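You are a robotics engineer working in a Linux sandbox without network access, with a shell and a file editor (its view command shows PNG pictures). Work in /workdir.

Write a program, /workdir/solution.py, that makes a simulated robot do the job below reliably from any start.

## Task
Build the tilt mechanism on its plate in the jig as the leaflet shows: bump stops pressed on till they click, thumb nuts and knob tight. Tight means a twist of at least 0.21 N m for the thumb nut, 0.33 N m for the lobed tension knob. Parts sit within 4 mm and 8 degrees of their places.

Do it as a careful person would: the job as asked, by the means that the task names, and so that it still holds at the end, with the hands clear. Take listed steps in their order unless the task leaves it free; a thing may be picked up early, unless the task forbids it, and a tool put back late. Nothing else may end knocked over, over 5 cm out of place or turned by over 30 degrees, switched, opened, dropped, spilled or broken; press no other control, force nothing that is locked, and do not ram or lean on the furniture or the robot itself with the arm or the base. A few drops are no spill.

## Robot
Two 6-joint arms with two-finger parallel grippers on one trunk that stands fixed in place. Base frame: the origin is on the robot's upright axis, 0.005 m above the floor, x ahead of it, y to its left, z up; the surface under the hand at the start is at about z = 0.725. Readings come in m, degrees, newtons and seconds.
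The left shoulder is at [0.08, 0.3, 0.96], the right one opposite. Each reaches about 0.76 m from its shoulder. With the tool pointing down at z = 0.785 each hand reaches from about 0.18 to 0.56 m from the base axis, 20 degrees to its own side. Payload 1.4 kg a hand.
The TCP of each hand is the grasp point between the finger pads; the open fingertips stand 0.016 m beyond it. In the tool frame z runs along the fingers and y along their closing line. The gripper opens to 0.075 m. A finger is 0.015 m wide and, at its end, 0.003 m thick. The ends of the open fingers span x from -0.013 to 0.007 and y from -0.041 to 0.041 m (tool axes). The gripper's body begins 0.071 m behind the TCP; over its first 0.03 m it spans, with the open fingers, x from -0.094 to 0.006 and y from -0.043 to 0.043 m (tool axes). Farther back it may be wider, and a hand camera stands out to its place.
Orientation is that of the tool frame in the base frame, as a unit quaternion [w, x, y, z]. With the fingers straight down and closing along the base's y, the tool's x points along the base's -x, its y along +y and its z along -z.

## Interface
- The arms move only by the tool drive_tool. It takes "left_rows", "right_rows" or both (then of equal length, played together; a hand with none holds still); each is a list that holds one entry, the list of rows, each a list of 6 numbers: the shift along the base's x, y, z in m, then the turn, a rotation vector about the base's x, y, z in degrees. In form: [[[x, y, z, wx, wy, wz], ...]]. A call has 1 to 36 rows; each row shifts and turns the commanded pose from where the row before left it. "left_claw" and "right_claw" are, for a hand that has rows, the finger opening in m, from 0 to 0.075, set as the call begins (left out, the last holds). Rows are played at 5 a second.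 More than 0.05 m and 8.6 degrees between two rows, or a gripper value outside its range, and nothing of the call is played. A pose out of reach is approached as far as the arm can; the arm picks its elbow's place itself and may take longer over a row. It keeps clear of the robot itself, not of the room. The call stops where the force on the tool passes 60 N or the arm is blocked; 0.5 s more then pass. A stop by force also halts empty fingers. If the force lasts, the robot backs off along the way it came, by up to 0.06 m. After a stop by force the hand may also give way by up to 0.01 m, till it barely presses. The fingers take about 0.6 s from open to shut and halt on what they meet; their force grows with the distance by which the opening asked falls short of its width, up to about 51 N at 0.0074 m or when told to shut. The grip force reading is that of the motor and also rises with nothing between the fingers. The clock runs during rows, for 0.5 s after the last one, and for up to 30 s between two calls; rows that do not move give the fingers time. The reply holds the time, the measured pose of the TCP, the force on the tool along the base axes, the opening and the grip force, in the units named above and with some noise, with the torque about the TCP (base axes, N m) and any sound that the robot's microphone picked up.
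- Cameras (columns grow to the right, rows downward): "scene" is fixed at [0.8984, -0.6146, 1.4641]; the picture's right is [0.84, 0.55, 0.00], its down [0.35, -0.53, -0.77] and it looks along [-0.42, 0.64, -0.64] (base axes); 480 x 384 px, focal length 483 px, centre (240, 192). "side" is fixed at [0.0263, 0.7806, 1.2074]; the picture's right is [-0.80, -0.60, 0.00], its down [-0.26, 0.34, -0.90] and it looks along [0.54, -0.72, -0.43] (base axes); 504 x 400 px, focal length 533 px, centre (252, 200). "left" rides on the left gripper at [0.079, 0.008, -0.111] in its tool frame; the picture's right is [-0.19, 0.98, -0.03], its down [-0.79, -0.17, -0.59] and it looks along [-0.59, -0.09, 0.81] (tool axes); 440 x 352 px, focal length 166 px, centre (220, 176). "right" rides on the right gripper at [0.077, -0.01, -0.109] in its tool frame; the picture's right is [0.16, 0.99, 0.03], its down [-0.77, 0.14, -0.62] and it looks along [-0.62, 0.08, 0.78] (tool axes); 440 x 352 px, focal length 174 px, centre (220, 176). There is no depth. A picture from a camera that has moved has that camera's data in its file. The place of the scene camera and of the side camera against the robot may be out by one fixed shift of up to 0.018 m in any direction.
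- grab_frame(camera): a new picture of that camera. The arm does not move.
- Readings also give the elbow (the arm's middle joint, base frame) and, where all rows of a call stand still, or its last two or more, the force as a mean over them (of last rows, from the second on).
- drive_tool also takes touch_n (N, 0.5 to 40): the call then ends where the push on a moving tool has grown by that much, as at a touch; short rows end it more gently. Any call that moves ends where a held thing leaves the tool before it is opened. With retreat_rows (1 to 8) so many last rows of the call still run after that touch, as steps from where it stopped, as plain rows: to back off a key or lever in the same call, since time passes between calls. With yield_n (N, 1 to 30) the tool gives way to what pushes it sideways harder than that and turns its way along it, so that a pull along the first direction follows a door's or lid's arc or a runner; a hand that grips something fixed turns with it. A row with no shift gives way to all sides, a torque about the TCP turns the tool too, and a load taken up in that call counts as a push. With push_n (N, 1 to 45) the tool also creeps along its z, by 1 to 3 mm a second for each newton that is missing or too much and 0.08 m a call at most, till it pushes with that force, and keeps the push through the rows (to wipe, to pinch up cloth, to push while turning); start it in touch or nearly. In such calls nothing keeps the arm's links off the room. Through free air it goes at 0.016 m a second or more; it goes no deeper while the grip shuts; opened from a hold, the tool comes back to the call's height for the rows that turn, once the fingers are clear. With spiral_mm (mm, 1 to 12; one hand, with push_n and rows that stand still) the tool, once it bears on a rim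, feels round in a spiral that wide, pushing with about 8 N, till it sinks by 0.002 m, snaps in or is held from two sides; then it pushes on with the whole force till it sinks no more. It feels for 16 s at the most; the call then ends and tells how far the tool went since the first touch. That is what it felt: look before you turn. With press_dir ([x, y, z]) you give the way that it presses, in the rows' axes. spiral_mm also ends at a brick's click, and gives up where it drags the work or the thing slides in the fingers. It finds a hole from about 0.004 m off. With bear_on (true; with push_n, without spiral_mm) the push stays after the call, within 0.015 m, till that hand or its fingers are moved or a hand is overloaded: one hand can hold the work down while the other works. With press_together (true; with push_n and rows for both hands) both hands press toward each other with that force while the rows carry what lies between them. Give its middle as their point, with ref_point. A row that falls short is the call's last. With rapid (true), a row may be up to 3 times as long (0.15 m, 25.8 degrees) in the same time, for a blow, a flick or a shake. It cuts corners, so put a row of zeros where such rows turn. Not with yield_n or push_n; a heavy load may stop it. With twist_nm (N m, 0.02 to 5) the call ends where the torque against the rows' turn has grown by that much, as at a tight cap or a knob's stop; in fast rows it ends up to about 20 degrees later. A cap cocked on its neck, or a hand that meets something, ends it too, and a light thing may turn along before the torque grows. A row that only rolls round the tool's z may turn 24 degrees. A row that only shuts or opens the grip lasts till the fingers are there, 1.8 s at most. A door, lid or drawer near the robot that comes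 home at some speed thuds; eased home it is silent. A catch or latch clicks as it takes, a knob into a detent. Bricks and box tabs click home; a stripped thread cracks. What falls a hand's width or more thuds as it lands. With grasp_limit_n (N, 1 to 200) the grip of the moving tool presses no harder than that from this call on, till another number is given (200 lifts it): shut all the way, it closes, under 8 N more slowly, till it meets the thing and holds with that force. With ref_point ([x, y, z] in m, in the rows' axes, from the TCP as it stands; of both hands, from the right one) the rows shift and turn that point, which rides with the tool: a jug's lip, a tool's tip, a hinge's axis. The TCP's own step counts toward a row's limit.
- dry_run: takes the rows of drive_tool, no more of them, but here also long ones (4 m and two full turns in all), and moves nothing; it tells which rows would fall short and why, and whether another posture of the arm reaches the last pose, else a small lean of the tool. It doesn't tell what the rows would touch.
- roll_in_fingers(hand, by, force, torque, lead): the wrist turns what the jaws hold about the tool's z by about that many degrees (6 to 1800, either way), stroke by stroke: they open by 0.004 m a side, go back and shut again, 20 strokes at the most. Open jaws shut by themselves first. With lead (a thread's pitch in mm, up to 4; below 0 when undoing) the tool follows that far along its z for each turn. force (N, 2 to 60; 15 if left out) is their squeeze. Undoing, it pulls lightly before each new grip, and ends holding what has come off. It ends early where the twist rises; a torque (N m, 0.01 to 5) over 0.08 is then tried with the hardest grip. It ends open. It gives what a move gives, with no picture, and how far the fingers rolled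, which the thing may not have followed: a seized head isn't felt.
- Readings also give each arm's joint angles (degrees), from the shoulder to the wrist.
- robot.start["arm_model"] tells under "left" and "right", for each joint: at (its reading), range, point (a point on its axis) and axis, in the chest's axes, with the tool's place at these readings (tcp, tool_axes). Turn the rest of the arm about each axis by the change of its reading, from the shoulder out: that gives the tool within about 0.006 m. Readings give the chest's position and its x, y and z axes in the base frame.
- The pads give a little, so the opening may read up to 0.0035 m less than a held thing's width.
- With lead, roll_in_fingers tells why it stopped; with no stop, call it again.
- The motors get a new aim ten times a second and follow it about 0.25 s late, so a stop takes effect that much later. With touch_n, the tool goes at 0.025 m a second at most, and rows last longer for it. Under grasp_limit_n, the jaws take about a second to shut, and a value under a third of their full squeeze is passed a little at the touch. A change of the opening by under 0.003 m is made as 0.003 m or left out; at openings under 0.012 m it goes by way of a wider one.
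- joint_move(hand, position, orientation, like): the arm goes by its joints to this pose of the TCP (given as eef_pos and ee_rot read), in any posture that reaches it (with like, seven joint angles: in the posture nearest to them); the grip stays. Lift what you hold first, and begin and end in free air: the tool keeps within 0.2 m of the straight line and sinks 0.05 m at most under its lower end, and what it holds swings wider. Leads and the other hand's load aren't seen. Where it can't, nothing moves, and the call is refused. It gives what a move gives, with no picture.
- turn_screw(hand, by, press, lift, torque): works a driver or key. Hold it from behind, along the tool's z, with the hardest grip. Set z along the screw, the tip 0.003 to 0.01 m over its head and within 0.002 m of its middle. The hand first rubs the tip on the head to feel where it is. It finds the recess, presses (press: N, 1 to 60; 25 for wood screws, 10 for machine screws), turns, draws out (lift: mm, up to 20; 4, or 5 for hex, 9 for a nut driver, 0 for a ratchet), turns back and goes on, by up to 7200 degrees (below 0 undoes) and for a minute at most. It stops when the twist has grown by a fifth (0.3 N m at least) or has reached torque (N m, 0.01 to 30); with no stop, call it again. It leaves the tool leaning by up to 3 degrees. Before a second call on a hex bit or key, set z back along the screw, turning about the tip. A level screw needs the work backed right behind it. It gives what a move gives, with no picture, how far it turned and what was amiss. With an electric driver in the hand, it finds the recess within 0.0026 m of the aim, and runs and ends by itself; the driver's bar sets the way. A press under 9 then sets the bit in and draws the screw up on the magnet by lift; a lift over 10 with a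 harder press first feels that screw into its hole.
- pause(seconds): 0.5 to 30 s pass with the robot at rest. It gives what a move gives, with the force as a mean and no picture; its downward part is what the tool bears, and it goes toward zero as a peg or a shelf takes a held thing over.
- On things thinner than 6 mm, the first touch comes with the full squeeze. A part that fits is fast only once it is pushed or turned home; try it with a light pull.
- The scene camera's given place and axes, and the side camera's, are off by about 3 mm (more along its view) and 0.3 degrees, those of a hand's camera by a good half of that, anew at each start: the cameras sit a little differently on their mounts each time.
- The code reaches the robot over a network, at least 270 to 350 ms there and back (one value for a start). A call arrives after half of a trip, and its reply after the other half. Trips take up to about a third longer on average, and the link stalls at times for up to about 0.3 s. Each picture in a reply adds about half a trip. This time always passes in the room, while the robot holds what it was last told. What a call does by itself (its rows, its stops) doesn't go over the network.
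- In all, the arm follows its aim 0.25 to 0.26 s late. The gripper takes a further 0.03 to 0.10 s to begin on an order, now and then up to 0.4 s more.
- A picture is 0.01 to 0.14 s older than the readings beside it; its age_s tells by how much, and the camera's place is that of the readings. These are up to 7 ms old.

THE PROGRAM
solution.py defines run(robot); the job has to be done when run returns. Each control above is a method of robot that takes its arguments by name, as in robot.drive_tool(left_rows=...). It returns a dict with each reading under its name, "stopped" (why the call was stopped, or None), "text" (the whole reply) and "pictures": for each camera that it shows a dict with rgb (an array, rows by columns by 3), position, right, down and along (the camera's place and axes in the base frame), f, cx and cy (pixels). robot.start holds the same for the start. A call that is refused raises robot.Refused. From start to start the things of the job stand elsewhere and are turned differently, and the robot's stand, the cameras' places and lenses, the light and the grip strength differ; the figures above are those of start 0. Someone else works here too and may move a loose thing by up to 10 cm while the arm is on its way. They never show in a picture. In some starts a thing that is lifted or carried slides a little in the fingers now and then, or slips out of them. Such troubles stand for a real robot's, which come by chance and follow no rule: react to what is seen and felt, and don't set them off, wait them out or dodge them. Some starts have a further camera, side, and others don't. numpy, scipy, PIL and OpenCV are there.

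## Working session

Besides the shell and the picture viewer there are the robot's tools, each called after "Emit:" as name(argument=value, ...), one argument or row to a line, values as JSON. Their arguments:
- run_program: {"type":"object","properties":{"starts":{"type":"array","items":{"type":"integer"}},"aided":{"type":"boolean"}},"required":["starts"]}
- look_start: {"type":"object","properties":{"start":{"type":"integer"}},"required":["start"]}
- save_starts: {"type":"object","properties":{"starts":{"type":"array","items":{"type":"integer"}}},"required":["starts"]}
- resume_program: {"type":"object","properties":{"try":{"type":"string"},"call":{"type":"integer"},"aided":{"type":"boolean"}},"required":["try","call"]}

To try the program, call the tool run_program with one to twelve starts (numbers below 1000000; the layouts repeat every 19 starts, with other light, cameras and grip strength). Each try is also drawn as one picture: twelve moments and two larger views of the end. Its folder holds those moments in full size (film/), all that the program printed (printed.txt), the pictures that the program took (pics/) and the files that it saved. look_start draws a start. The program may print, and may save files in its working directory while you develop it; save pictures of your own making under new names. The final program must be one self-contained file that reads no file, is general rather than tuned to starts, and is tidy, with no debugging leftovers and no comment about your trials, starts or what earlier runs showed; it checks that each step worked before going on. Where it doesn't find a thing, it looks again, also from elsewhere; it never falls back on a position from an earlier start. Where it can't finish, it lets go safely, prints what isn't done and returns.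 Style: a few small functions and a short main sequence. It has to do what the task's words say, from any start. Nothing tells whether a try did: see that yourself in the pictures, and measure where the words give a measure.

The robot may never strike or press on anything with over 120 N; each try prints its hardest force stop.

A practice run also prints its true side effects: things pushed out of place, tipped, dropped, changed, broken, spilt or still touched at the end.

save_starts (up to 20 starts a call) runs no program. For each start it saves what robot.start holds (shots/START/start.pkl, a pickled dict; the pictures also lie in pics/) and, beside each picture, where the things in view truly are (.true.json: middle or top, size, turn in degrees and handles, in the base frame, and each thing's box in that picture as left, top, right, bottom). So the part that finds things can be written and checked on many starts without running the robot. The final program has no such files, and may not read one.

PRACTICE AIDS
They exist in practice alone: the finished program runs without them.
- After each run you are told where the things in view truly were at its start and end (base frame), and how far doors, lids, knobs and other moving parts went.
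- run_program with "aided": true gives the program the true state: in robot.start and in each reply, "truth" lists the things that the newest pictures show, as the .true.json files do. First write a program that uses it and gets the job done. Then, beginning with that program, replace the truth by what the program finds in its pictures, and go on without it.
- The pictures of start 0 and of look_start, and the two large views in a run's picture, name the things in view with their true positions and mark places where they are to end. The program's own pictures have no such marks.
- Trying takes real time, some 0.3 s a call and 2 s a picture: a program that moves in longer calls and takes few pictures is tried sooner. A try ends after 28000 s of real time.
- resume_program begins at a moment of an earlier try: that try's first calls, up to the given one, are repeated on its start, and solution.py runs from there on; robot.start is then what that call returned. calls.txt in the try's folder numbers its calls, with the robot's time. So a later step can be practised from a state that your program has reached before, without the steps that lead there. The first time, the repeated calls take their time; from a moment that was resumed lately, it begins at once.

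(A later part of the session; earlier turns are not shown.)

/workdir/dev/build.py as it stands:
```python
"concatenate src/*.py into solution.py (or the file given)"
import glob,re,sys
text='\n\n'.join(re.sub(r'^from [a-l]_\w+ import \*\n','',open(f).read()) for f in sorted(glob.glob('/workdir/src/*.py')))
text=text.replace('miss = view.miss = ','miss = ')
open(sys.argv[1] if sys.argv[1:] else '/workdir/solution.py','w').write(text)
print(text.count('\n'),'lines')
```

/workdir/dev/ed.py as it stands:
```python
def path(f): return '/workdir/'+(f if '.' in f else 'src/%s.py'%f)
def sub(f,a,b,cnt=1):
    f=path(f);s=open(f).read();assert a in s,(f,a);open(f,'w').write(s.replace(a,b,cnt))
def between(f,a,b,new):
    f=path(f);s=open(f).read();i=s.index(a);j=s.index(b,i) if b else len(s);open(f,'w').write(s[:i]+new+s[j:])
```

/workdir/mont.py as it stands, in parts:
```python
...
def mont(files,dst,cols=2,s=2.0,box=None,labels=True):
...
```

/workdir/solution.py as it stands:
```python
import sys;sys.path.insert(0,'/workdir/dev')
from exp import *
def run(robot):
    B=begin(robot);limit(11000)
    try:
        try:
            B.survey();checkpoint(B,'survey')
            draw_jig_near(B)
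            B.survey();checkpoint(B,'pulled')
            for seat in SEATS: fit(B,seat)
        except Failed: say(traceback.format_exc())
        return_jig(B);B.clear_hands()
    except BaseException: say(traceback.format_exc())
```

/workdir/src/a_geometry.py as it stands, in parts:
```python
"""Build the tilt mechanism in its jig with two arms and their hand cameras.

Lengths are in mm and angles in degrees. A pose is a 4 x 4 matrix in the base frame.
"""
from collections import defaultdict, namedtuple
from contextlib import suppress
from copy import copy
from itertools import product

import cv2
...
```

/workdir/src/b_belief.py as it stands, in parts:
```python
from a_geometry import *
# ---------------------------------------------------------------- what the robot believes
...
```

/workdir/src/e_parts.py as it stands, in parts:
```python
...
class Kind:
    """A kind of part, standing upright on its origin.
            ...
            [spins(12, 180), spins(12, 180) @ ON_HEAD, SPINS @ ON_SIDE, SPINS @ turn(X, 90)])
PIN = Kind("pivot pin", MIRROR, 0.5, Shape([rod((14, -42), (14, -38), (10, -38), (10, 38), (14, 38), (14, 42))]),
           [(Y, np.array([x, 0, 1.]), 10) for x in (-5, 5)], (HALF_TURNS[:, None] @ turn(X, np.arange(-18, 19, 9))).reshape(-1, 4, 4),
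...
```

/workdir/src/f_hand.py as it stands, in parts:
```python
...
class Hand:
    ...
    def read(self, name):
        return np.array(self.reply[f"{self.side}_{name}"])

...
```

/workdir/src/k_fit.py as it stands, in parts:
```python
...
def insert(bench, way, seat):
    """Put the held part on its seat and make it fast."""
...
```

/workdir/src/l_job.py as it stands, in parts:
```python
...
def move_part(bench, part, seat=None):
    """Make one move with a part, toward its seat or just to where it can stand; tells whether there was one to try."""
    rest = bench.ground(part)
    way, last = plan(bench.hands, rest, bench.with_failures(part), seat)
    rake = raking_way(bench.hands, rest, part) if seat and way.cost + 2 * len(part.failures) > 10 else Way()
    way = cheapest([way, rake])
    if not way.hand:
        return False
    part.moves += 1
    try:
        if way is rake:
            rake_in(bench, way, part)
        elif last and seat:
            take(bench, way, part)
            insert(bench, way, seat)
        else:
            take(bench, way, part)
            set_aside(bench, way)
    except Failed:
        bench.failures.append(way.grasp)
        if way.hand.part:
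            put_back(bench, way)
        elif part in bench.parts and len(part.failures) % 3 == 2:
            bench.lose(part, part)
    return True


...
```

```bash
cd /workdir && cat > tmp/e.py <<'E'
import sys;sys.path.insert(0,'dev')
from ed import *
sub('e_parts','Kind("pivot pin", MIRROR, 0.5,','Kind("pivot pin", MIRROR, 0.42,')
between('a_geometry','"""Build','from collections','''"""Build the tilt mechanism in its jig with two arms and their hand cameras.

The hands look the bench over, draw the jig near, fit the parts in the leaflet's order and push the jig back.
Every picture of the jig also serves to correct the arms' readings.

Lengths are in mm and angles in degrees. A pose is a 4 x 4 matrix: in the base frame for the arms'
readings and aims, in the jig's frame for everything else.
"""
''')
sub('l_job','''    except Failed:
        bench.failures''','''    except Failed as reason:
        print(f"Trying anew: {reason}.")
        bench.failures''')
E
python3 tmp/e.py; python3 dev/build.py tmp/sol.py; cat > dev/lint.py <<'E'
import ast,sys,collections,re
s=open(sys.argv[1]).read();t=ast.parse(s)
loads=collections.Counter(n.id for n in ast.walk(t) if isinstance(n,ast.Name) and isinstance(n.ctx,ast.Load))
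attrs=collections.Counter(n.attr for n in ast.walk(t) if isinstance(n,ast.Attribute) and isinstance(n.ctx,ast.Load))
top=collections.Counter()
for n in t.body:
    names=[n.name] if isinstance(n,(ast.FunctionDef,ast.ClassDef)) else [x.id for tg in n.targets for x in ast.walk(tg) if isinstance(x,ast.Name) and isinstance(x.ctx,ast.Store)] if isinstance(n,ast.Assign) else [a.asname or a.name for a in n.names] if isinstance(n,(ast.Import,ast.ImportFrom)) else []
    top.update(names)
print('unused',[k for k in top if not loads[k]],'twice',[k for k in top if top[k]>1])
print('unused attrs',{n.attr for n in ast.walk(t) if isinstance(n,ast.Attribute) and isinstance(n.ctx,ast.Store) and not attrs[n.attr]},[f.name for c in t.body if isinstance(c,ast.ClassDef) for f in c.body if isinstance(f,ast.FunctionDef) and not attrs[f.name] and f.name[0]!='_'])
for f in ast.walk(t):
    if isinstance(f,ast.FunctionDef):
        L={n.id for n in ast.walk(f) if isinstance(n,ast.Name) and isinstance(n.ctx,ast.Load)}
        S={n.id for n in ast.walk(f) if isinstance(n,ast.Name) and isinstance(n.ctx,ast.Store)}|{a.arg for a in f.args.args}
        if S-L-{'_','self'}: print(f.name,'unused',S-L-{'_','self'})
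        if f.end_lineno-f.lineno>24: print(f.name,'long',f.end_lineno-f.lineno)
print('widths',[(w,sum(len(l)>w for l in s.split('\n'))) for w in(120,130,140)])
E
python3 dev/lint.py tmp/sol.py; cat dev/dry.py | head -60
```

```text
1999 lines
unused [] twice ['PLATE']
unused attrs set() []
move_part long 25
widths [(120, 65), (130, 16), (140, 4)]
"a kinematic stand-in for the robot to catch crashes and refused rows before a real run"
import sys,pickle,os;sys.path[:0]=['/workdir/src','/workdir/dev','/workdir']
from i_bench import *
class Dry:
    class Refused(Exception): pass
    def __init__(s,i):
        s.start=pickle.load(open(f'/workdir/shots/{i}/start.pkl','rb'));s.T={};s.M={};s.g={};s.t=0
        for h in('left','right'):
            w,x,y,z=s.start[h+'_ee_rot'];T=shift(1e3*np.array(s.start[h+'_eef_pos']));T[:3,:3]=Rotation.from_quat([x,y,z,w]).as_matrix();s.T[h]=T;s.M[h]=inv(T)@camera_pose(s.start['pictures'][h]);s.g[h]=.075
    def reply(s):
        r=dict(s.start,t=s.t,stopped=None,text='')
        for h,T in s.T.items(): r[h+'_eef_pos']=place_of(T)/1e3;r[h+'_ee_rot']=np.roll(Rotation.from_matrix(T[:3,:3]).as_quat(),1);r[h+'_gripper_width']=s.g[h]
        return r
    def drive_tool(s,**k):
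        for h in s.T:
            for r in k.get(h+'_rows',[[]])[0]:
                r=np.array(r);assert norm(r[:3])<=.05 and norm(r[3:])<=8.6,r
                s.T[h]=stepped(s.T[h],r*[1e3,1e3,1e3,1,1,1]);s.t+=.2;q=joint_angles(h,s.T[h])
                if np.minimum(q-JOINT_LOW,JOINT_HIGH-q).min()<-2: print('limit',h,q.round(),place_of(s.T[h]).round())
            s.g[h]=k.get(h+'_claw',s.g[h]) or getattr(s,'w',.012)
        s.t+=.85;return s.reply()
    def dry_run(s,**k): return dict(text="")
    def pause(s,seconds): s.t+=seconds;return s.reply()
    def grab_frame(s,camera):
        p=dict(s.start['pictures'][camera]);s.t+=.5
        if camera in s.T:
            C=s.T[camera]@s.M[camera];p.update(position=place_of(C)/1e3,right=C[:3,0],down=C[:3,1],along=C[:3,2],rgb=p['rgb']*0+128)
        return {'pictures':{camera:p}}
if __name__=='__main__':
    d=f'/workdir/tmp/dry_start{sys.argv[1]}';i=int(sys.argv[1])%19;os.system(f'rm -rf {d};mkdir -p {d}');os.chdir(d)
    import solution,exp
    D=[pickle.load(open(f'/workdir/tmp/parts_{t}.pkl','rb'))[i] for t in('survey','survey2')]
    def search(B,views):
        j,L=D[int(B.belief.mean[0]<450)]
        if B.belief.mean[0]>450: B.belief.mean[:5]=j
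        for n,p in L:
            k=exp.BYNAME[n]
            if sum(q.kind is k for q in B.parts)<sum(s.kind is k for s in SEATS): B.parts.append(Part(k,p))
    lk=Bench.look
    def look(B,h):
        v=lk(B,h);v.agree=99;return v
    Bench.look=look
    Bench.search=search;loc=exp.locate;tk=exp.take;R=Dry(i)
    exp.patch('locate',lambda p,v,*a:(loc(p,v,*a),(.6,p.pose))[1]);st=exp.settle;exp.patch('settle',lambda k,p,v,*a:(st(k,p,v,*a),(.6,p))[1])
    def take(B,way,part):
        R.w=way.width*B.belief.size/1e3;return tk(B,way,part)
    exp.patch('take',take);solution.take=take
    exp.patch('is_down',lambda *a:True);of=exp.offset_from;exp.patch('offset_from',lambda *a:of(*a)*('start_thread' not in exp.G['stack']));ft=exp.feels_tight;cnt=[0];dt=R.drive_tool
    def drive(**k):
        r=dt(**k);cnt[0]+='twist_nm' in k
        if cnt[0]%4==3: r['left_ft_torque']=r['right_ft_torque']=[0,0,.46]
        if 'click_home' in exp.G['stack']: r['heard']='snap'
        return r
    R.drive_tool=drive
    solution.run(R)
```

```bash
cd /workdir && python3 dev/build.py && python3 -c "import solution" && df -h /workdir | tail -1
```

```text
1999 lines
/dev/vda        252G  8.7G   73G  11% /
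```

Emit:
run_program(
  starts=[100,101,102,103,104,105,106,107,108,109],
)

```text
start 100: the program ran to its end; ended at 2951 s after 1159 calls; force stops 0; side effects: none; picture: runs/024_start100/film.png
truly, at the start (base frame, m): saddle bush middle [0.606, 0.326, 0.753], turned 104.0 degrees; saddle bush middle [0.457, 0.221, 0.753], turned 92.0 degrees; pivot pin middle [0.448, 0.343, 0.76], turned -88.0 degrees; small spring middle [0.403, 0.26, 0.749], turned -111.0 degrees; height lever rod middle [0.513, 0.403, 0.76], turned -88.0 degrees; spacer sleeve middle [0.635, 0.316, 0.756], turned 75.0 degrees; spacer sleeve middle [0.366, 0.153, 0.745], turned 7.0 degrees; spacer sleeve middle [0.656, -0.004, 0.756], turned 110.0 degrees; spacer sleeve middle [0.566, -0.125, 0.756], turned -102.0 degrees; mechanism cover middle [0.497, -0.231, 0.768], turned 124.0 degrees; tension spring middle [0.651, -0.089, 0.761], turned -152.0 degrees; thrust disc middle [0.6, -0.18, 0.752], turned -88.0 degrees; bump stop middle [0.399, 0.214, 0.75], turned 175.0 degrees; bump stop middle [0.392, 0.178, 0.75], turned -137.0 degrees; thumb nut middle [0.387, 0.094, 0.748], turned 57.0 degrees; thumb nut middle [0.369, -0.166, 0.736], turned 85.0 degrees
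truly, at the end (base frame, m): saddle bush middle [0.449, 0.047, 0.756], turned 92.0 degrees; saddle bush middle [0.509, 0.05, 0.756], turned 92.0 degrees; pivot pin middle [0.481, 0.048, 0.76], turned -87.0 degrees; small spring middle [0.478, 0.076, 0.753], turned -36.0 degrees; height lever rod middle [0.525, 0.09, 0.763], turned -88.0 degrees; spacer sleeve middle [0.505, 0.133, 0.76], turned -90.0 degrees; spacer sleeve middle [0.448, 0.131, 0.76], turned -69.0 degrees; spacer sleeve middle [0.51, -0.035, 0.76], turned 131.0 degrees; spacer sleeve middle [0.455, -0.036, 0.76], turned 180.0 degrees; mechanism cover middle [0.479, 0.048, 0.79], turned -88.0 degrees; tension spring middle [0.48, 0.013, 0.799], turned 49.0 degrees; thrust disc middle [0.48, 0.012, 0.823], turned -43.0 degrees; bump stop middle [0.51, 0.014, 0.756], turned 163.0 degrees; bump stop middle [0.451, 0.012, 0.756], turned -108.0 degrees; thumb nut middle [0.504, 0.133, 0.786], turned -129.0 degrees; thumb nut middle [0.449, 0.131, 0.786], turned 131.0 degrees
Trying anew: the tension knob lies otherwise than thought.
Trying anew: the tension knob lies otherwise than thought.
Trying anew: the tension knob lies otherwise than thought.

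start 101: the program ran to its end; ended at 2757 s after 1144 calls; force stops 0; side effects: none; picture: runs/024_start101/film.png
truly, at the start (base frame, m): saddle bush middle [0.64, 0.252, 0.758], turned -171.0 degrees; saddle bush middle [0.554, 0.21, 0.758], turned -155.0 degrees; pivot pin middle [0.467, 0.295, 0.766], turned -87.0 degrees; small spring middle [0.414, 0.079, 0.754], turned 49.0 degrees; height lever rod middle [0.53, 0.355, 0.766], turned -87.0 degrees; spacer sleeve middle [0.528, 0.164, 0.762], turned -139.0 degrees; spacer sleeve middle [0.416, 0.215, 0.762], turned -55.0 degrees; spacer sleeve middle [0.621, 0.204, 0.762], turned 35.0 degrees; spacer sleeve middle [0.646, 0.178, 0.762], turned 143.0 degrees; mechanism cover middle [0.525, -0.236, 0.773], turned 95.0 degrees; tension spring middle [0.681, 0.088, 0.767], turned 172.0 degrees; thrust disc middle [0.624, -0.214, 0.757], turned -87.0 degrees; bump stop middle [0.406, 0.16, 0.755], turned 142.0 degrees; bump stop middle [0.666, 0.29, 0.755], turned -163.0 degrees; thumb nut middle [0.444, -0.18, 0.753], turned -3.0 degrees; thumb nut middle [0.418, -0.106, 0.753], turned 141.0 degrees
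truly, at the end (base frame, m): saddle bush middle [0.466, 0.013, 0.762], turned -88.0 degrees; saddle bush middle [0.524, 0.015, 0.762], turned -89.0 degrees; pivot pin middle [0.495, 0.014, 0.766], turned -88.0 degrees; small spring middle [0.494, 0.042, 0.758], turned 79.0 degrees; height lever rod middle [0.542, 0.054, 0.768], turned -89.0 degrees; spacer sleeve middle [0.469, -0.069, 0.766], turned 53.0 degrees; spacer sleeve middle [0.466, 0.095, 0.766], turned 91.0 degrees; spacer sleeve middle [0.522, 0.097, 0.766], turned 34.0 degrees; spacer sleeve middle [0.525, -0.067, 0.766], turned -41.0 degrees; mechanism cover middle [0.496, 0.014, 0.795], turned -89.0 degrees; tension spring middle [0.497, -0.02, 0.803], turned 92.0 degrees; thrust disc middle [0.497, -0.021, 0.827], turned 150.0 degrees; bump stop middle [0.467, -0.022, 0.761], turned -117.0 degrees; bump stop middle [0.525, -0.02, 0.761], turned -119.0 degrees; thumb nut middle [0.524, -0.067, 0.79], turned 137.0 degrees; thumb nut middle [0.466, 0.095, 0.79], turned 9.0 degrees
Trying anew: the bump stop is not where it was.

start 102: the program ran to its end; ended at 3549 s after 1461 calls; force stops 0; side effects: none; picture: runs/024_start102/film.png
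truly, at the start (base frame, m): saddle bush middle [0.395, -0.236, 0.743], turned 43.0 degrees; saddle bush middle [0.371, -0.007, 0.731], turned -42.0 degrees; pivot pin middle [0.485, 0.171, 0.75], turned -96.0 degrees; small spring middle [0.692, 0.176, 0.739], turned -58.0 degrees; height lever rod middle [0.554, 0.218, 0.75], turned -96.0 degrees; spacer sleeve middle [0.65, 0.147, 0.746], turned -159.0 degrees; spacer sleeve middle [0.47, 0.063, 0.746], turned -50.0 degrees; spacer sleeve middle [0.669, -0.139, 0.735], turned -154.0 degrees; spacer sleeve middle [0.685, 0.038, 0.735], turned 178.0 degrees; mechanism cover middle [0.46, -0.37, 0.755], turned -34.0 degrees; tension spring middle [0.655, -0.007, 0.751], turned 105.0 degrees; thrust disc middle [0.555, -0.336, 0.742], turned -96.0 degrees; bump stop middle [0.389, 0.073, 0.732], turned 178.0 degrees; bump stop middle [0.659, 0.192, 0.74], turned 135.0 degrees; thumb nut middle [0.358, -0.142, 0.727], turned -123.0 degrees; thumb nut middle [0.351, -0.202, 0.727], turned -32.0 degrees
truly, at the end (base frame, m): saddle bush middle [0.505, -0.081, 0.748], turned 86.0 degrees; saddle bush middle [0.449, -0.077, 0.748], turned 87.0 degrees; pivot pin middle [0.479, -0.079, 0.751], turned -93.0 degrees; height lever rod middle [0.524, -0.044, 0.752], turned -94.0 degrees; spacer sleeve middle [0.457, 0.001, 0.75], turned -145.0 degrees; spacer sleeve middle [0.446, -0.155, 0.75], turned -62.0 degrees; spacer sleeve middle [0.499, -0.16, 0.75], turned 179.0 degrees; mechanism cover middle [0.477, -0.08, 0.778], turned -94.0 degrees; tension spring middle [0.477, -0.113, 0.787], turned 99.0 degrees; thrust disc middle [0.475, -0.113, 0.809], turned 116.0 degrees; bump stop middle [0.447, -0.111, 0.746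], turned 89.0 degrees; bump stop middle [0.503, -0.115, 0.746], turned -86.0 degrees; thumb nut middle [0.499, -0.159, 0.774], turned -134.0 degrees; thumb nut middle [0.509, -0.002, 0.774], turned -120.0 degrees; thumb nut middle [0.446, -0.156, 0.774], turned 168.0 degrees; thumb nut middle [0.456, 0.001, 0.774], turned 116.0 degrees
Trying anew: the bump stop lies otherwise than thought.
Trying anew: the bump stop lies otherwise than thought.
Trying anew: the bump stop is not where it was.
Trying anew: the saddle bush lies otherwise than thought.
Trying anew: the thumb nut is not where it was.

start 103: the program ran to its end; ended at 3274 s after 1286 calls; force stops 0; side effects: none; picture: runs/024_start103/film.png
truly, at the start (base frame, m): saddle bush middle [0.686, 0.199, 0.759], turned 73.0 degrees; saddle bush middle [0.564, 0.168, 0.759], turned 55.0 degrees; pivot pin middle [0.494, 0.227, 0.766], turned 83.0 degrees; small spring middle [0.588, 0.195, 0.755], turned -179.0 degrees; height lever rod middle [0.565, 0.274, 0.766], turned -97.0 degrees; spacer sleeve middle [0.474, 0.082, 0.762], turned -154.0 degrees; spacer sleeve middle [0.609, 0.21, 0.762], turned 150.0 degrees; spacer sleeve middle [0.677, 0.107, 0.762], turned -20.0 degrees; spacer sleeve middle [0.651, 0.078, 0.762], turned -121.0 degrees; mechanism cover middle [0.47, -0.278, 0.774], turned 81.0 degrees; tension spring middle [0.62, -0.038, 0.767], turned -129.0 degrees; thrust disc middle [0.557, -0.288, 0.758], turned -97.0 degrees; bump stop middle [0.374, -0.004, 0.744], turned -60.0 degrees; bump stop middle [0.717, 0.159, 0.744], turned 42.0 degrees; thumb nut middle [0.379, -0.188, 0.754], turned -173.0 degrees; thumb nut middle [0.383, -0.1, 0.754],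 turned -122.0 degrees
truly, at the end (base frame, m): saddle bush middle [0.45, -0.044, 0.764], turned 83.0 degrees; saddle bush middle [0.507, -0.051, 0.764], turned 82.0 degrees; pivot pin middle [0.48, -0.048, 0.767], turned 83.0 degrees; height lever rod middle [0.529, -0.016, 0.768], turned -98.0 degrees; spacer sleeve middle [0.442, -0.124, 0.766], turned 102.0 degrees; spacer sleeve middle [0.515, 0.028, 0.766], turned -17.0 degrees; spacer sleeve middle [0.463, 0.034, 0.766], turned -101.0 degrees; spacer sleeve middle [0.495, -0.131, 0.766], turned -153.0 degrees; mechanism cover middle [0.479, -0.047, 0.795], turned -98.0 degrees; tension spring middle [0.474, -0.083, 0.803], turned -84.0 degrees; thrust disc middle [0.474, -0.082, 0.826], turned 128.0 degrees; bump stop middle [0.502, -0.086, 0.762], turned 68.0 degrees; thumb nut middle [0.463, 0.035, 0.79], turned -127.0 degrees; thumb nut middle [0.515, 0.028, 0.79], turned -27.0 degrees; thumb nut middle [0.442, -0.124, 0.79], turned -123.0 degrees; thumb nut middle [0.495, -0.131, 0.79], turned 166.0 degrees
Trying anew: the bump stop lies otherwise than thought.
Trying anew: the bump stop lies otherwise than thought.
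Trying anew: the bump stop lies otherwise than thought.

start 104: the program ran to its end; ended at 3528 s after 1403 calls; force stops 0; side effects: none; picture: runs/024_start104/film.png
truly, at the start (base frame, m): saddle bush middle [0.396, -0.041, 0.746], turned -54.0 degrees; saddle bush middle [0.505, 0.116, 0.757], turned -83.0 degrees; pivot pin middle [0.468, 0.236, 0.764], turned -86.0 degrees; small spring middle [0.414, 0.147, 0.754], turned -17.0 degrees; height lever rod middle [0.526, 0.294, 0.764], turned -86.0 degrees; spacer sleeve middle [0.593, 0.25, 0.761], turned 2.0 degrees; spacer sleeve middle [0.647, 0.262, 0.761], turned 169.0 degrees; spacer sleeve middle [0.722, -0.082, 0.742], turned -85.0 degrees; spacer sleeve middle [0.659, 0.157, 0.761], turned -41.0 degrees; mechanism cover middle [0.528, -0.285, 0.772], turned 100.0 degrees; tension spring middle [0.68, -0.017, 0.765], turned -156.0 degrees; thrust disc middle [0.626, -0.245, 0.756], turned -86.0 degrees; bump stop middle [0.503, 0.158, 0.754], turned 159.0 degrees; bump stop middle [0.557, 0.243, 0.754], turned 123.0 degrees; thumb nut middle [0.389, 0.02, 0.742], turned -5.0 degrees; thumb nut middle [0.405, -0.172, 0.742], turned -144.0 degrees
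truly, at the end (base frame, m): saddle bush middle [0.479, -0.031, 0.761], turned -86.0 degrees; saddle bush middle [0.534, -0.027, 0.761], turned -86.0 degrees; pivot pin middle [0.508, -0.028, 0.764], turned -85.0 degrees; small spring middle [0.505, -0.002, 0.758], turned 131.0 degrees; height lever rod middle [0.547, 0.012, 0.766], turned -86.0 degrees; spacer sleeve middle [0.475, 0.048, 0.764], turned -29.0 degrees; spacer sleeve middle [0.527, 0.05, 0.764], turned -9.0 degrees; spacer sleeve middle [0.538, -0.104, 0.764], turned -154.0 degrees; spacer sleeve middle [0.487, -0.108, 0.764], turned 96.0 degrees; mechanism cover middle [0.507, -0.029, 0.792], turned -86.0 degrees; tension spring middle [0.51, -0.061, 0.8], turned 128.0 degrees; thrust disc middle [0.509, -0.062, 0.823], turned 123.0 degrees; bump stop middle [0.537, -0.06, 0.76], turned 29.0 degrees; bump stop middle [0.482, -0.064, 0.76], turned -161.0 degrees; thumb nut middle [0.527, 0.051, 0.788], turned 105.0 degrees; thumb nut middle [0.475, 0.047, 0.788], turned -121.0 degrees
Trying anew: the spacer sleeve is not where it was.
Trying anew: the spacer sleeve lies otherwise than thought.
Trying anew: the spacer sleeve lies otherwise than thought.

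start 105: the program ran to its end; ended at 6540 s after 2688 calls; force stops 0; side effects: none; picture: runs/024_start105/film.png
truly, at the start (base frame, m): saddle bush middle [0.564, 0.186, 0.753], turned 153.0 degrees; saddle bush middle [0.43, -0.021, 0.737], turned 162.0 degrees; pivot pin middle [0.49, 0.309, 0.76], turned -85.0 degrees; small spring middle [0.636, 0.332, 0.749], turned 135.0 degrees; height lever rod middle [0.547, 0.368, 0.76], turned -85.0 degrees; spacer sleeve middle [0.497, 0.263, 0.756], turned 77.0 degrees; spacer sleeve middle [0.624, 0.273, 0.756], turned 4.0 degrees; spacer sleeve middle [0.665, 0.231, 0.756], turned 78.0 degrees; spacer sleeve middle [0.668, -0.012, 0.756], turned 53.0 degrees; mechanism cover middle [0.551, -0.207, 0.768], turned 101.0 degrees; tension spring middle [0.719, -0.097, 0.761], turned 24.0 degrees; thrust disc middle [0.656, -0.172, 0.752], turned -85.0 degrees; bump stop middle [0.44, 0.161, 0.75], turned -143.0 degrees; bump stop middle [0.462, 0.246, 0.75], turned 159.0 degrees; thumb nut middle [0.445, 0.077, 0.748], turned 76.0 degrees; thumb nut middle [0.444, -0.171, 0.737], turned 96.0 degrees
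truly, at the end (base frame, m): saddle bush middle [0.557, 0.053, 0.758], turned 94.0 degrees; saddle bush middle [0.502, 0.048, 0.756], turned -86.0 degrees; pivot pin middle [0.538, 0.05, 0.768], turned -86.0 degrees; height lever rod middle [0.569, 0.092, 0.762], turned -85.0 degrees; spacer sleeve middle [0.497, 0.126, 0.76], turned 32.0 degrees; spacer sleeve middle [0.549, 0.13, 0.76], turned 3.0 degrees; spacer sleeve middle [0.562, -0.026, 0.76], turned 60.0 degrees; spacer sleeve middle [0.51, -0.03, 0.76], turned 78.0 degrees; mechanism cover middle [0.53, 0.05, 0.788], turned -85.0 degrees; tension spring middle [0.534, 0.016, 0.796], turned -116.0 degrees; thrust disc middle [0.532, 0.017, 0.819], turned -163.0 degrees; bump stop middle [0.56, 0.019, 0.756], turned -26.0 degrees; bump stop middle [0.504, 0.014, 0.756], turned -152.0 degrees; thumb nut middle [0.549, 0.13, 0.784], turned -102.0 degrees; thumb nut middle [0.562, -0.025, 0.784], turned -90.0 degrees; thumb nut middle [0.51, -0.03, 0.784], turned 108.0 degrees
Trying anew: the saddle bush lies otherwise than thought.
Trying anew: the bump stop lies otherwise than thought.
Trying anew: the bump stop lies otherwise than thought.
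Trying anew: the bump stop lies otherwise than thought.
Trying anew: the bump stop lies otherwise than thought.
Trying anew: the bump stop is not between the fingers.
Trying anew: the bump stop is not between the fingers.
Trying anew: the bump stop does not go on.
Trying anew: the saddle bush does not go on.
Trying anew: the saddle bush does not go on.
Trying anew: the saddle bush does not go on.
Trying anew: the saddle bush lies otherwise than thought.
Trying anew: the pivot pin is not between the fingers.
Trying anew: the left hand did not get through.
Trying anew: the pivot pin does not go on.
Trying anew: the pivot pin lies otherwise than thought.
Trying anew: the pivot pin is not where it was.
Trying anew: the pivot pin lies otherwise than thought.

start 106: the program ran to its end; ended at 2845 s after 1128 calls; force stops 0; side effects: none; picture: runs/024_start106/film.png
truly, at the start (base frame, m): saddle bush middle [0.678, 0.283, 0.75], turned 78.0 degrees; saddle bush middle [0.395, 0.137, 0.75], turned 51.0 degrees; pivot pin middle [0.47, 0.362, 0.758], turned 90.0 degrees; small spring middle [0.414, 0.212, 0.747], turned 20.0 degrees; height lever rod middle [0.536, 0.418, 0.758], turned -90.0 degrees; spacer sleeve middle [0.652, 0.328, 0.754], turned -148.0 degrees; spacer sleeve middle [0.546, 0.241, 0.754], turned 0.0 degrees; spacer sleeve middle [0.635, 0.169, 0.754], turned -73.0 degrees; spacer sleeve middle [0.65, -0.071, 0.754], turned -135.0 degrees; mechanism cover middle [0.515, -0.166, 0.766], turned -112.0 degrees; tension spring middle [0.625, 0.21, 0.759], turned 158.0 degrees; thrust disc middle [0.597, -0.158, 0.749], turned 117.0 degrees; bump stop middle [0.379, 0.183, 0.735], turned -32.0 degrees; bump stop middle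 [0.45, 0.259, 0.747], turned -152.0 degrees; thumb nut middle [0.392, -0.061, 0.746], turned -173.0 degrees; thumb nut middle [0.437, -0.16, 0.746], turned -143.0 degrees
truly, at the end (base frame, m): saddle bush middle [0.458, 0.072, 0.756], turned 90.0 degrees; saddle bush middle [0.516, 0.071, 0.755], turned 89.0 degrees; pivot pin middle [0.487, 0.072, 0.759], turned 89.0 degrees; small spring middle [0.487, 0.099, 0.751], turned 52.0 degrees; height lever rod middle [0.535, 0.11, 0.76], turned -91.0 degrees; spacer sleeve middle [0.516, 0.153, 0.758], turned -137.0 degrees; spacer sleeve middle [0.461, 0.155, 0.758], turned 16.0 degrees; spacer sleeve middle [0.513, -0.011, 0.758], turned 105.0 degrees; spacer sleeve middle [0.459, -0.01, 0.758], turned 66.0 degrees; mechanism cover middle [0.488, 0.072, 0.787], turned -91.0 degrees; tension spring middle [0.488, 0.036, 0.796], turned -54.0 degrees; thrust disc middle [0.487, 0.037, 0.82], turned -31.0 degrees; bump stop middle [0.516, 0.036, 0.754], turned 70.0 degrees; bump stop middle [0.457, 0.037, 0.754], turned 118.0 degrees; thumb nut middle [0.461, 0.154, 0.783], turned 53.0 degrees; thumb nut middle [0.513, -0.011, 0.783], turned 157.0 degrees

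start 107: the program ran to its end; ended at 3841 s after 1520 calls; force stops 0; side effects: none; picture: runs/024_start107/film.png
truly, at the start (base frame, m): saddle bush middle [0.481, 0.204, 0.748], turned 101.0 degrees; saddle bush middle [0.396, 0.12, 0.736], turned -146.0 degrees; pivot pin middle [0.462, 0.317, 0.755], turned -84.0 degrees; small spring middle [0.402, 0.213, 0.744], turned -131.0 degrees; height lever rod middle [0.518, 0.377, 0.755], turned -84.0 degrees; spacer sleeve middle [0.621, 0.313, 0.751], turned -128.0 degrees; spacer sleeve middle [0.672, 0.341, 0.74], turned -3.0 degrees; spacer sleeve middle [0.618, 0.152, 0.751], turned 89.0 degrees; spacer sleeve middle [0.615, 0.243, 0.751], turned 60.0 degrees; mechanism cover middle [0.566, -0.211, 0.762], turned -89.0 degrees; tension spring middle [0.665, 0.153, 0.756], turned 0.0 degrees; thrust disc middle [0.635, -0.158, 0.747], turned -84.0 degrees; bump stop middle [0.482, 0.274, 0.745], turned 150.0 degrees; bump stop middle [0.428, 0.192, 0.745], turned 90.0 degrees; thumb nut middle [0.402, -0.017, 0.732], turned 4.0 degrees; thumb nut middle [0.393, 0.05, 0.732], turned 53.0 degrees
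truly, at the end (base frame, m): saddle bush middle [0.534, 0.051, 0.753], turned 96.0 degrees; saddle bush middle [0.478, 0.045, 0.753], turned 96.0 degrees; pivot pin middle [0.506, 0.048, 0.757], turned -84.0 degrees; height lever rod middle [0.549, 0.09, 0.757], turned -84.0 degrees; spacer sleeve middle [0.473, 0.123, 0.755], turned -126.0 degrees; spacer sleeve middle [0.524, 0.129, 0.755], turned 45.0 degrees; spacer sleeve middle [0.488, -0.032, 0.755], turned -112.0 degrees; spacer sleeve middle [0.54, -0.026, 0.755], turned -136.0 degrees; mechanism cover middle [0.507, 0.049, 0.783], turned -84.0 degrees; tension spring middle [0.508, 0.015, 0.791], turned -35.0 degrees; thrust disc middle [0.509, 0.015, 0.813], turned -159.0 degrees; bump stop middle [0.537, 0.018, 0.751], turned 107.0 degrees; bump stop middle [0.482, 0.012, 0.751], turned 136.0 degrees; thumb nut middle [0.54, -0.027, 0.779], turned 151.0 degrees; thumb nut middle [0.524, 0.128, 0.779], turned -92.0 degrees; thumb nut middle [0.488, -0.032, 0.779], turned -20.0 degrees
Trying anew: the bump stop is not between the fingers.
Trying anew: the bump stop is not where it was.

start 108: the program ran to its end; ended at 2962 s after 1217 calls; force stops 0; side effects: none; picture: runs/024_start108/film.png
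truly, at the start (base frame, m): saddle bush middle [0.484, 0.063, 0.749], turned -3.0 degrees; saddle bush middle [0.435, 0.019, 0.749], turned 89.0 degrees; pivot pin middle [0.493, 0.195, 0.756], turned -89.0 degrees; small spring middle [0.642, 0.174, 0.745], turned 32.0 degrees; height lever rod middle [0.557, 0.252, 0.756], turned -89.0 degrees; spacer sleeve middle [0.499, 0.092, 0.753], turned -164.0 degrees; spacer sleeve middle [0.425, -0.026, 0.753], turned 52.0 degrees; spacer sleeve middle [0.704, -0.069, 0.753], turned 116.0 degrees; spacer sleeve middle [0.732, -0.13, 0.733], turned -69.0 degrees; mechanism cover middle [0.553, -0.32, 0.764], turned 98.0 degrees; tension spring middle [0.624, 0.12, 0.757], turned -122.0 degrees; thrust disc middle [0.629, -0.313, 0.748], turned -112.0 degrees; bump stop middle [0.424, 0.092, 0.746], turned 149.0 degrees; bump stop middle [0.556, 0.077, 0.746], turned 159.0 degrees; thumb nut middle [0.632, -0.404, 0.744], turned -94.0 degrees; thumb nut middle [0.449, -0.293, 0.744], turned -124.0 degrees
truly, at the end (base frame, m): saddle bush middle [0.49, -0.085, 0.754], turned -90.0 degrees; saddle bush middle [0.548, -0.084, 0.755], turned 91.0 degrees; pivot pin middle [0.52, -0.084, 0.758], turned -90.0 degrees; height lever rod middle [0.565, -0.044, 0.758], turned -89.0 degrees; spacer sleeve middle [0.548, -0.165, 0.756], turned -1.0 degrees; spacer sleeve middle [0.493, -0.166, 0.756], turned 64.0 degrees; spacer sleeve middle [0.491, -0.004, 0.756], turned 166.0 degrees; spacer sleeve middle [0.545, -0.003, 0.756], turned 173.0 degrees; mechanism cover middle [0.519, -0.083, 0.785], turned -89.0 degrees; tension spring middle [0.52, -0.12, 0.794], turned 97.0 degrees; thrust disc middle [0.52, -0.119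, 0.817], turned 39.0 degrees; bump stop middle [0.548, -0.119, 0.752], turned 113.0 degrees; bump stop middle [0.49, -0.119, 0.752], turned -58.0 degrees; thumb nut middle [0.547, -0.165, 0.781], turned -139.0 degrees; thumb nut middle [0.545, -0.003, 0.781], turned 137.0 degrees; thumb nut middle [0.493, -0.166, 0.781], turned 137.0 degrees
Trying anew: the tension knob lies otherwise than thought.

start 109: the program ran to its end; ended at 2974 s after 1140 calls; force stops 0; side effects: none; picture: runs/024_start109/film.png
truly, at the start (base frame, m): saddle bush middle [0.357, 0.035, 0.735], turned -44.0 degrees; saddle bush middle [0.48, 0.171, 0.747], turned -165.0 degrees; pivot pin middle [0.428, 0.254, 0.754], turned 96.0 degrees; small spring middle [0.629, 0.275, 0.743], turned -100.0 degrees; height lever rod middle [0.486, 0.316, 0.754], turned -84.0 degrees; spacer sleeve middle [0.526, 0.208, 0.75], turned 2.0 degrees; spacer sleeve middle [0.477, 0.126, 0.75], turned 151.0 degrees; spacer sleeve middle [0.616, -0.039, 0.75], turned -142.0 degrees; spacer sleeve middle [0.63, 0.153, 0.75], turned -5.0 degrees; mechanism cover middle [0.534, -0.262, 0.762], turned 94.0 degrees; tension spring middle [0.635, -0.134, 0.755], turned -50.0 degrees; thrust disc middle [0.609, -0.239, 0.746], turned -84.0 degrees; bump stop middle [0.348, 0.137, 0.734], turned -165.0 degrees; bump stop middle [0.421, 0.109, 0.744], turned -21.0 degrees; thumb nut middle [0.371, -0.074, 0.731], turned -96.0 degrees; thumb nut middle [0.393, -0.109, 0.742], turned 179.0 degrees
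truly, at the end (base frame, m): saddle bush middle [0.448, -0.004, 0.75], turned -82.0 degrees; saddle bush middle [0.505, 0.004, 0.75], turned 98.0 degrees; pivot pin middle [0.475, 0.0, 0.754], turned 98.0 degrees; height lever rod middle [0.519, 0.045, 0.756], turned -82.0 degrees; spacer sleeve middle [0.438, 0.076, 0.754], turned -72.0 degrees; spacer sleeve middle [0.514, -0.077, 0.754], turned -118.0 degrees; spacer sleeve middle [0.461, -0.084, 0.754], turned 72.0 degrees; spacer sleeve middle [0.492, 0.083, 0.754], turned -172.0 degrees; mechanism cover middle [0.476, 0.0, 0.783], turned -82.0 degrees; tension spring middle [0.481, -0.033, 0.792], turned 159.0 degrees; thrust disc middle [0.482, -0.034, 0.815], turned -53.0 degrees; bump stop middle [0.51, -0.03, 0.75], turned -154.0 degrees; bump stop middle [0.453, -0.038, 0.75], turned 32.0 degrees; thumb nut middle [0.492, 0.084, 0.779], turned 125.0 degrees; thumb nut middle [0.439, 0.076, 0.779], turned 146.0 degrees; thumb nut middle [0.514, -0.076, 0.779], turned -162.0 degrees
```

```bash
cd /workdir && cp solution.py old/solution_024.py; ls runs/024_start105 runs/024_start105/film; ls runs/024_start105/pics | wc -l; ls runs/024_start105/pics | head -5; head -c 1200 runs/024_start105/calls.txt; cat mont.py
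```

```text
runs/024_start105:
calls.txt
film
film.png
pics
printed.txt
solution.py

runs/024_start105/film:
00_0s.png
01_73s.png
02_312s.png
03_617s.png
04_1084s.png
05_1659s.png
06_2268s.png
07_3439s.png
08_4023s.png
09_4701s.png
10_5778s.png
11_6540s.png
1286
000_left.json
000_left.png
000_right.json
000_right.png
000_scene.json
1 2.2 s drive_tool
2 4.9 s drive_tool
3 5.2 s grab_frame
4 8.7 s drive_tool
5 9.0 s grab_frame
6 11.9 s drive_tool
7 12.2 s grab_frame
8 14.3 s drive_tool
9 14.7 s grab_frame
10 17.0 s drive_tool
11 17.3 s grab_frame
12 19.6 s drive_tool
13 19.9 s grab_frame
14 22.5 s drive_tool
15 22.8 s grab_frame
16 26.7 s drive_tool
17 27.1 s grab_frame
18 31.0 s drive_tool
19 31.3 s grab_frame
20 33.9 s drive_tool
21 34.3 s grab_frame
22 37.0 s drive_tool
23 37.3 s grab_frame
24 39.6 s drive_tool
25 39.9 s grab_frame
26 41.7 s drive_tool
27 42.0 s grab_frame
28 45.0 s drive_tool
29 47.2 s drive_tool
30 47.6 s grab_frame
31 51.3 s drive_tool
32 51.7 s grab_frame
33 54.4 s drive_tool
34 54.7 s grab_frame
35 56.4 s drive_tool
36 56.8 s grab_frame
37 59.1 s drive_tool
38 59.4 s grab_frame
39 61.7 s drive_tool
40 62.1 s grab_frame
41 64.6 s drive_tool
42 64.9 s grab_frame
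43 68.8 s drive_tool
44 69.2 s grab_frame
45 73.0 s drive_tool
46 73.4 s grab_frame
47 76.0 s drive_tool
48 76.4 s grab_frame
49 79.1 s drive_tool
50 79.4 s grab_frame
51 81.7 s drive_tool
52 82.0 s grab_frame
53 83.8 s drive_tool
54 84.1 s grab_frame
55 115.6 s drive_tool
56 118.7 s drive_tool
57 119.0 s grab_frame
58 124.5 s driimport sys,cv2,numpy as np,os
def mont(files,dst,cols=2,s=2.0,box=None,labels=True):
    ims=[]
    for f in files:
        im=cv2.imread(f) if isinstance(f,str) else f
        if box: im=im[box[1]:box[3],box[0]:box[2]]
        im=cv2.resize(im,None,fx=s,fy=s,interpolation=cv2.INTER_CUBIC)
        if labels and isinstance(f,str): cv2.putText(im,os.path.basename(f)[:-4],(4,16),0,0.55,(0,255,255),1)
        ims.append(im)
    H=max(i.shape[0] for i in ims);W=max(i.shape[1] for i in ims)
    ims=[cv2.copyMakeBorder(i,0,H-i.shape[0],0,W-i.shape[1],0) for i in ims]
    while len(ims)%cols: ims.append(ims[0]*0)
    cv2.imwrite(dst,np.vstack([np.hstack(ims[i:i+cols]) for i in range(0,len(ims),cols)]))
if __name__=='__main__':
    import argparse
    p=argparse.ArgumentParser();p.add_argument('files',nargs='+');p.add_argument('-c',type=int,default=2);p.add_argument('-s',type=float,default=2);p.add_argument('-o',default='/workdir/tmp/a.png');p.add_argument('-b',type=int,nargs=4)
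    a=p.parse_args();mont(a.files,a.o,a.c,a.s,a.b)
```

View /workdir/runs/024_start105/film.png

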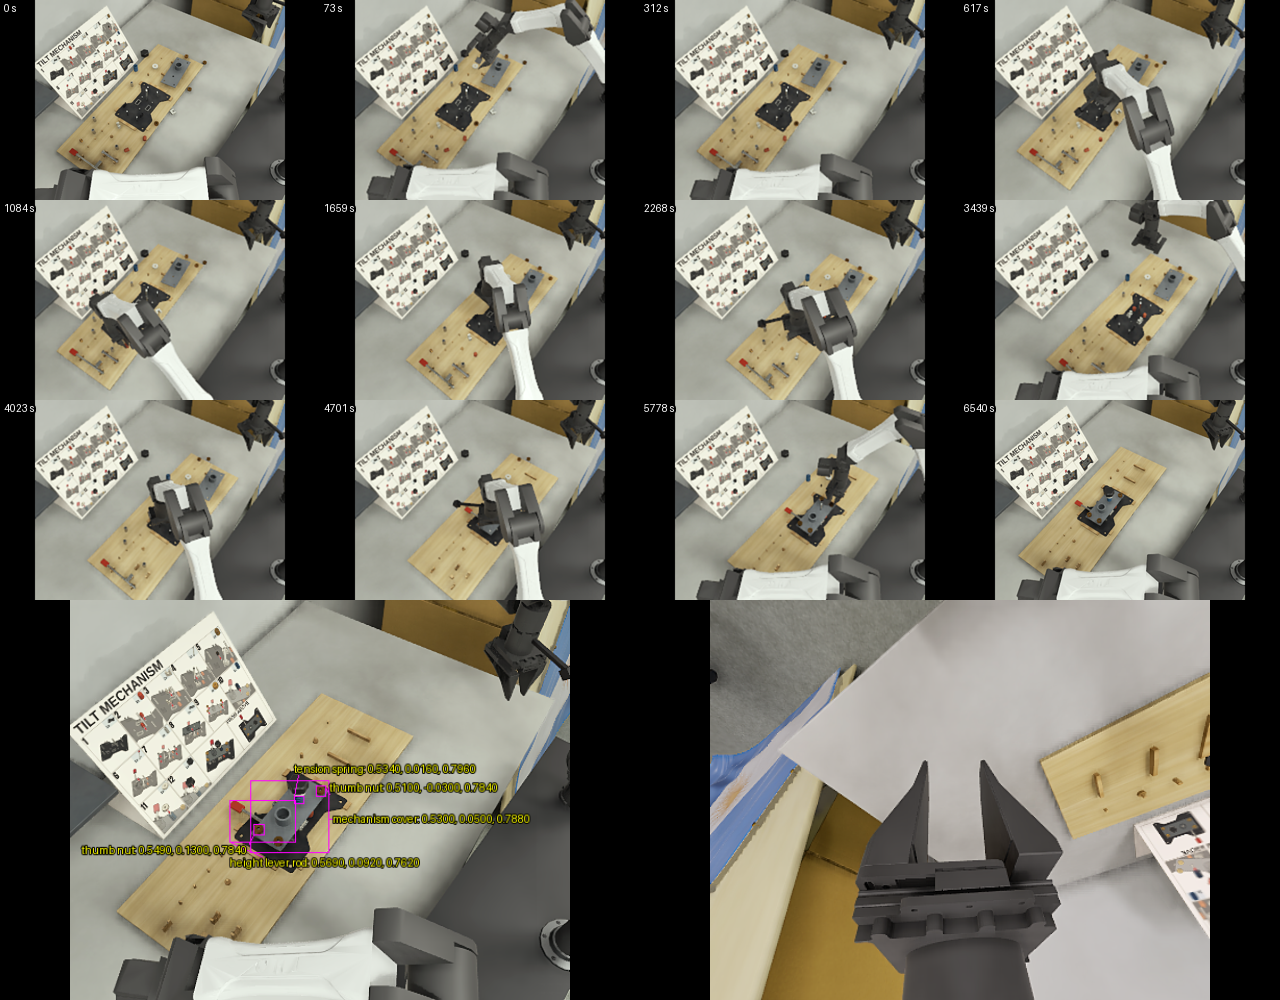

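```bash
cd /workdir && for d in runs/024_start*; do echo $d $(stat -c %y $d/pics/$(ls -t $d/pics | head -1) | cut -c12-19) $(ls $d/pics/*.png | wc -l); done; cp -r runs/024_start105/pics tmp/pics105; ls tmp/pics105 | sed -n '400,404p'; cat tmp/pics105/$(ls tmp/pics105 | sed -n '401p'); grep grab runs/024_start105/calls.txt | awk '{print NR":"$1":"int($2)}' | sed -n '100,480p' | awk 'NR%10==1' | tr '\n' ' '
```

```text
runs/024_start100 00:00:00 274
runs/024_start101 00:00:00 279
runs/024_start102 00:00:00 363
runs/024_start103 00:00:00 316
runs/024_start104 00:00:00 339
runs/024_start105 00:00:00 643
runs/024_start106 00:00:00 267
runs/024_start107 00:00:00 369
runs/024_start108 00:00:00 301
runs/024_start109 00:00:00 267
1588_right.png
1590_right.json
1590_right.png
1592_right.json
1592_right.png
{"position": [0.2646, -0.1615, 1.0028], "right": [0.0556, 0.9974, -0.0463], "down": [0.8512, -0.0231, 0.5245], "along": [0.5221, -0.0686, -0.8502], "f": 184.0, "cx": 220.0, "cy": 176.0, "age_s": 0.109}100:256:596 110:276:629 120:297:659 130:319:733 140:346:804 150:380:864 160:401:898 170:422:961 180:448:1036 190:487:1125 200:590:1288 210:611:1322 220:631:1353 230:656:1445 240:723:1608 250:781:1744 260:852:1914 270:893:2023 280:966:2203 290:1023:2346 300:1095:2526 310:1155:2671 320:1217:2822 330:1261:2921 340:1313:3030 350:1376:3186 360:1408:3250 370:1429:3285 380:1449:3314 390:1473:3390 400:1493:3419 410:1514:3453 420:1540:3542 430:1607:3682 440:1631:3723 450:1652:3754 460:1673:3817 470:1740:3987 480:1788:4093 
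```

```bash
cd /workdir && ls tmp/pics105/*.png | sed 's/.*\///;s/.png//' | sort -n | awk -F_ '$1>440&&$1<1000{printf "%s ",$1 substr($2,1,1)}'; echo; for d in runs/024_start*; do stat -c '%z %n' $d/printed.txt | cut -c12-19,36-; done
```

```text
441r 443r 445r 447r 449r 451r 453r 455r 457r 459r 461r 464r 466r 469l 471l 473l 477r 480l 482l 485r 487r 490l 494r 497l 500r 503l 506l 511l 514l 524l 526l 529l 534l 537l 546l 550l 556r 626l 632r 635l 637l 639l 641l 643l 645l 647l 649l 651l 653l 655l 657l 659l 662r 664r 666r 668r 670r 672r 674r 677r 679r 681r 683r 685r 687r 689r 692l 694l 696l 699l 702r 705r 708l 711l 716l 719l 727l 735l 743l 750l 756l 764l 772l 780l 788l 794l 802l 811l 818l 820l 823l 828l 831l 839l 848l 854l 860l 875l 882l 884l 887l 892l 896l 912l 922l 925r 928r 931r 934r 941r 944l 947l 951l 954l 962l 969l 975l 982l 990l 998l 
22:38:09 runs/024_start100/printed.txt
21:02:16 runs/024_start101/printed.txt
22:05:45 runs/024_start102/printed.txt
21:01:30 runs/024_start103/printed.txt
21:35:10 runs/024_start104/printed.txt
22:59:53 runs/024_start105/printed.txt
20:56:06 runs/024_start106/printed.txt
21:27:47 runs/024_start107/printed.txt
22:30:09 runs/024_start108/printed.txt
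20:54:45 runs/024_start109/printed.txt
```

```bash
cd /workdir && cat > dev/pm <<'E'
#!/usr/bin/env python3
"pm DIR cols K n... : crops round the fingertips of saved pictures (B=l,t,r,b for another box)"
import sys,glob,cv2,os;sys.path.insert(0,'/workdir')
from mont import mont
d,c,K=sys.argv[1:4];ims=[];l,t,r,b=eval(os.environ.get('B','120,90,320,260'))
for n in sys.argv[4:]:
    f=glob.glob('%s/%03d_*.png'%(d,int(n)))[0];im=cv2.resize(cv2.imread(f)[t:b,l:r][::-1,::-1],None,fx=float(K),fy=float(K),interpolation=cv2.INTER_CUBIC)
    cv2.putText(im,os.path.basename(f)[:-4],(4,14),0,.5,(0,255,255));ims.append(im)
mont(ims,'/workdir/tmp/a.png',int(c),1)
E
chmod +x dev/pm; dev/pm tmp/pics105 3 2.4 716 719 727 743 764 802 831 875 896 912 954 969
```

```text
(no output)
```

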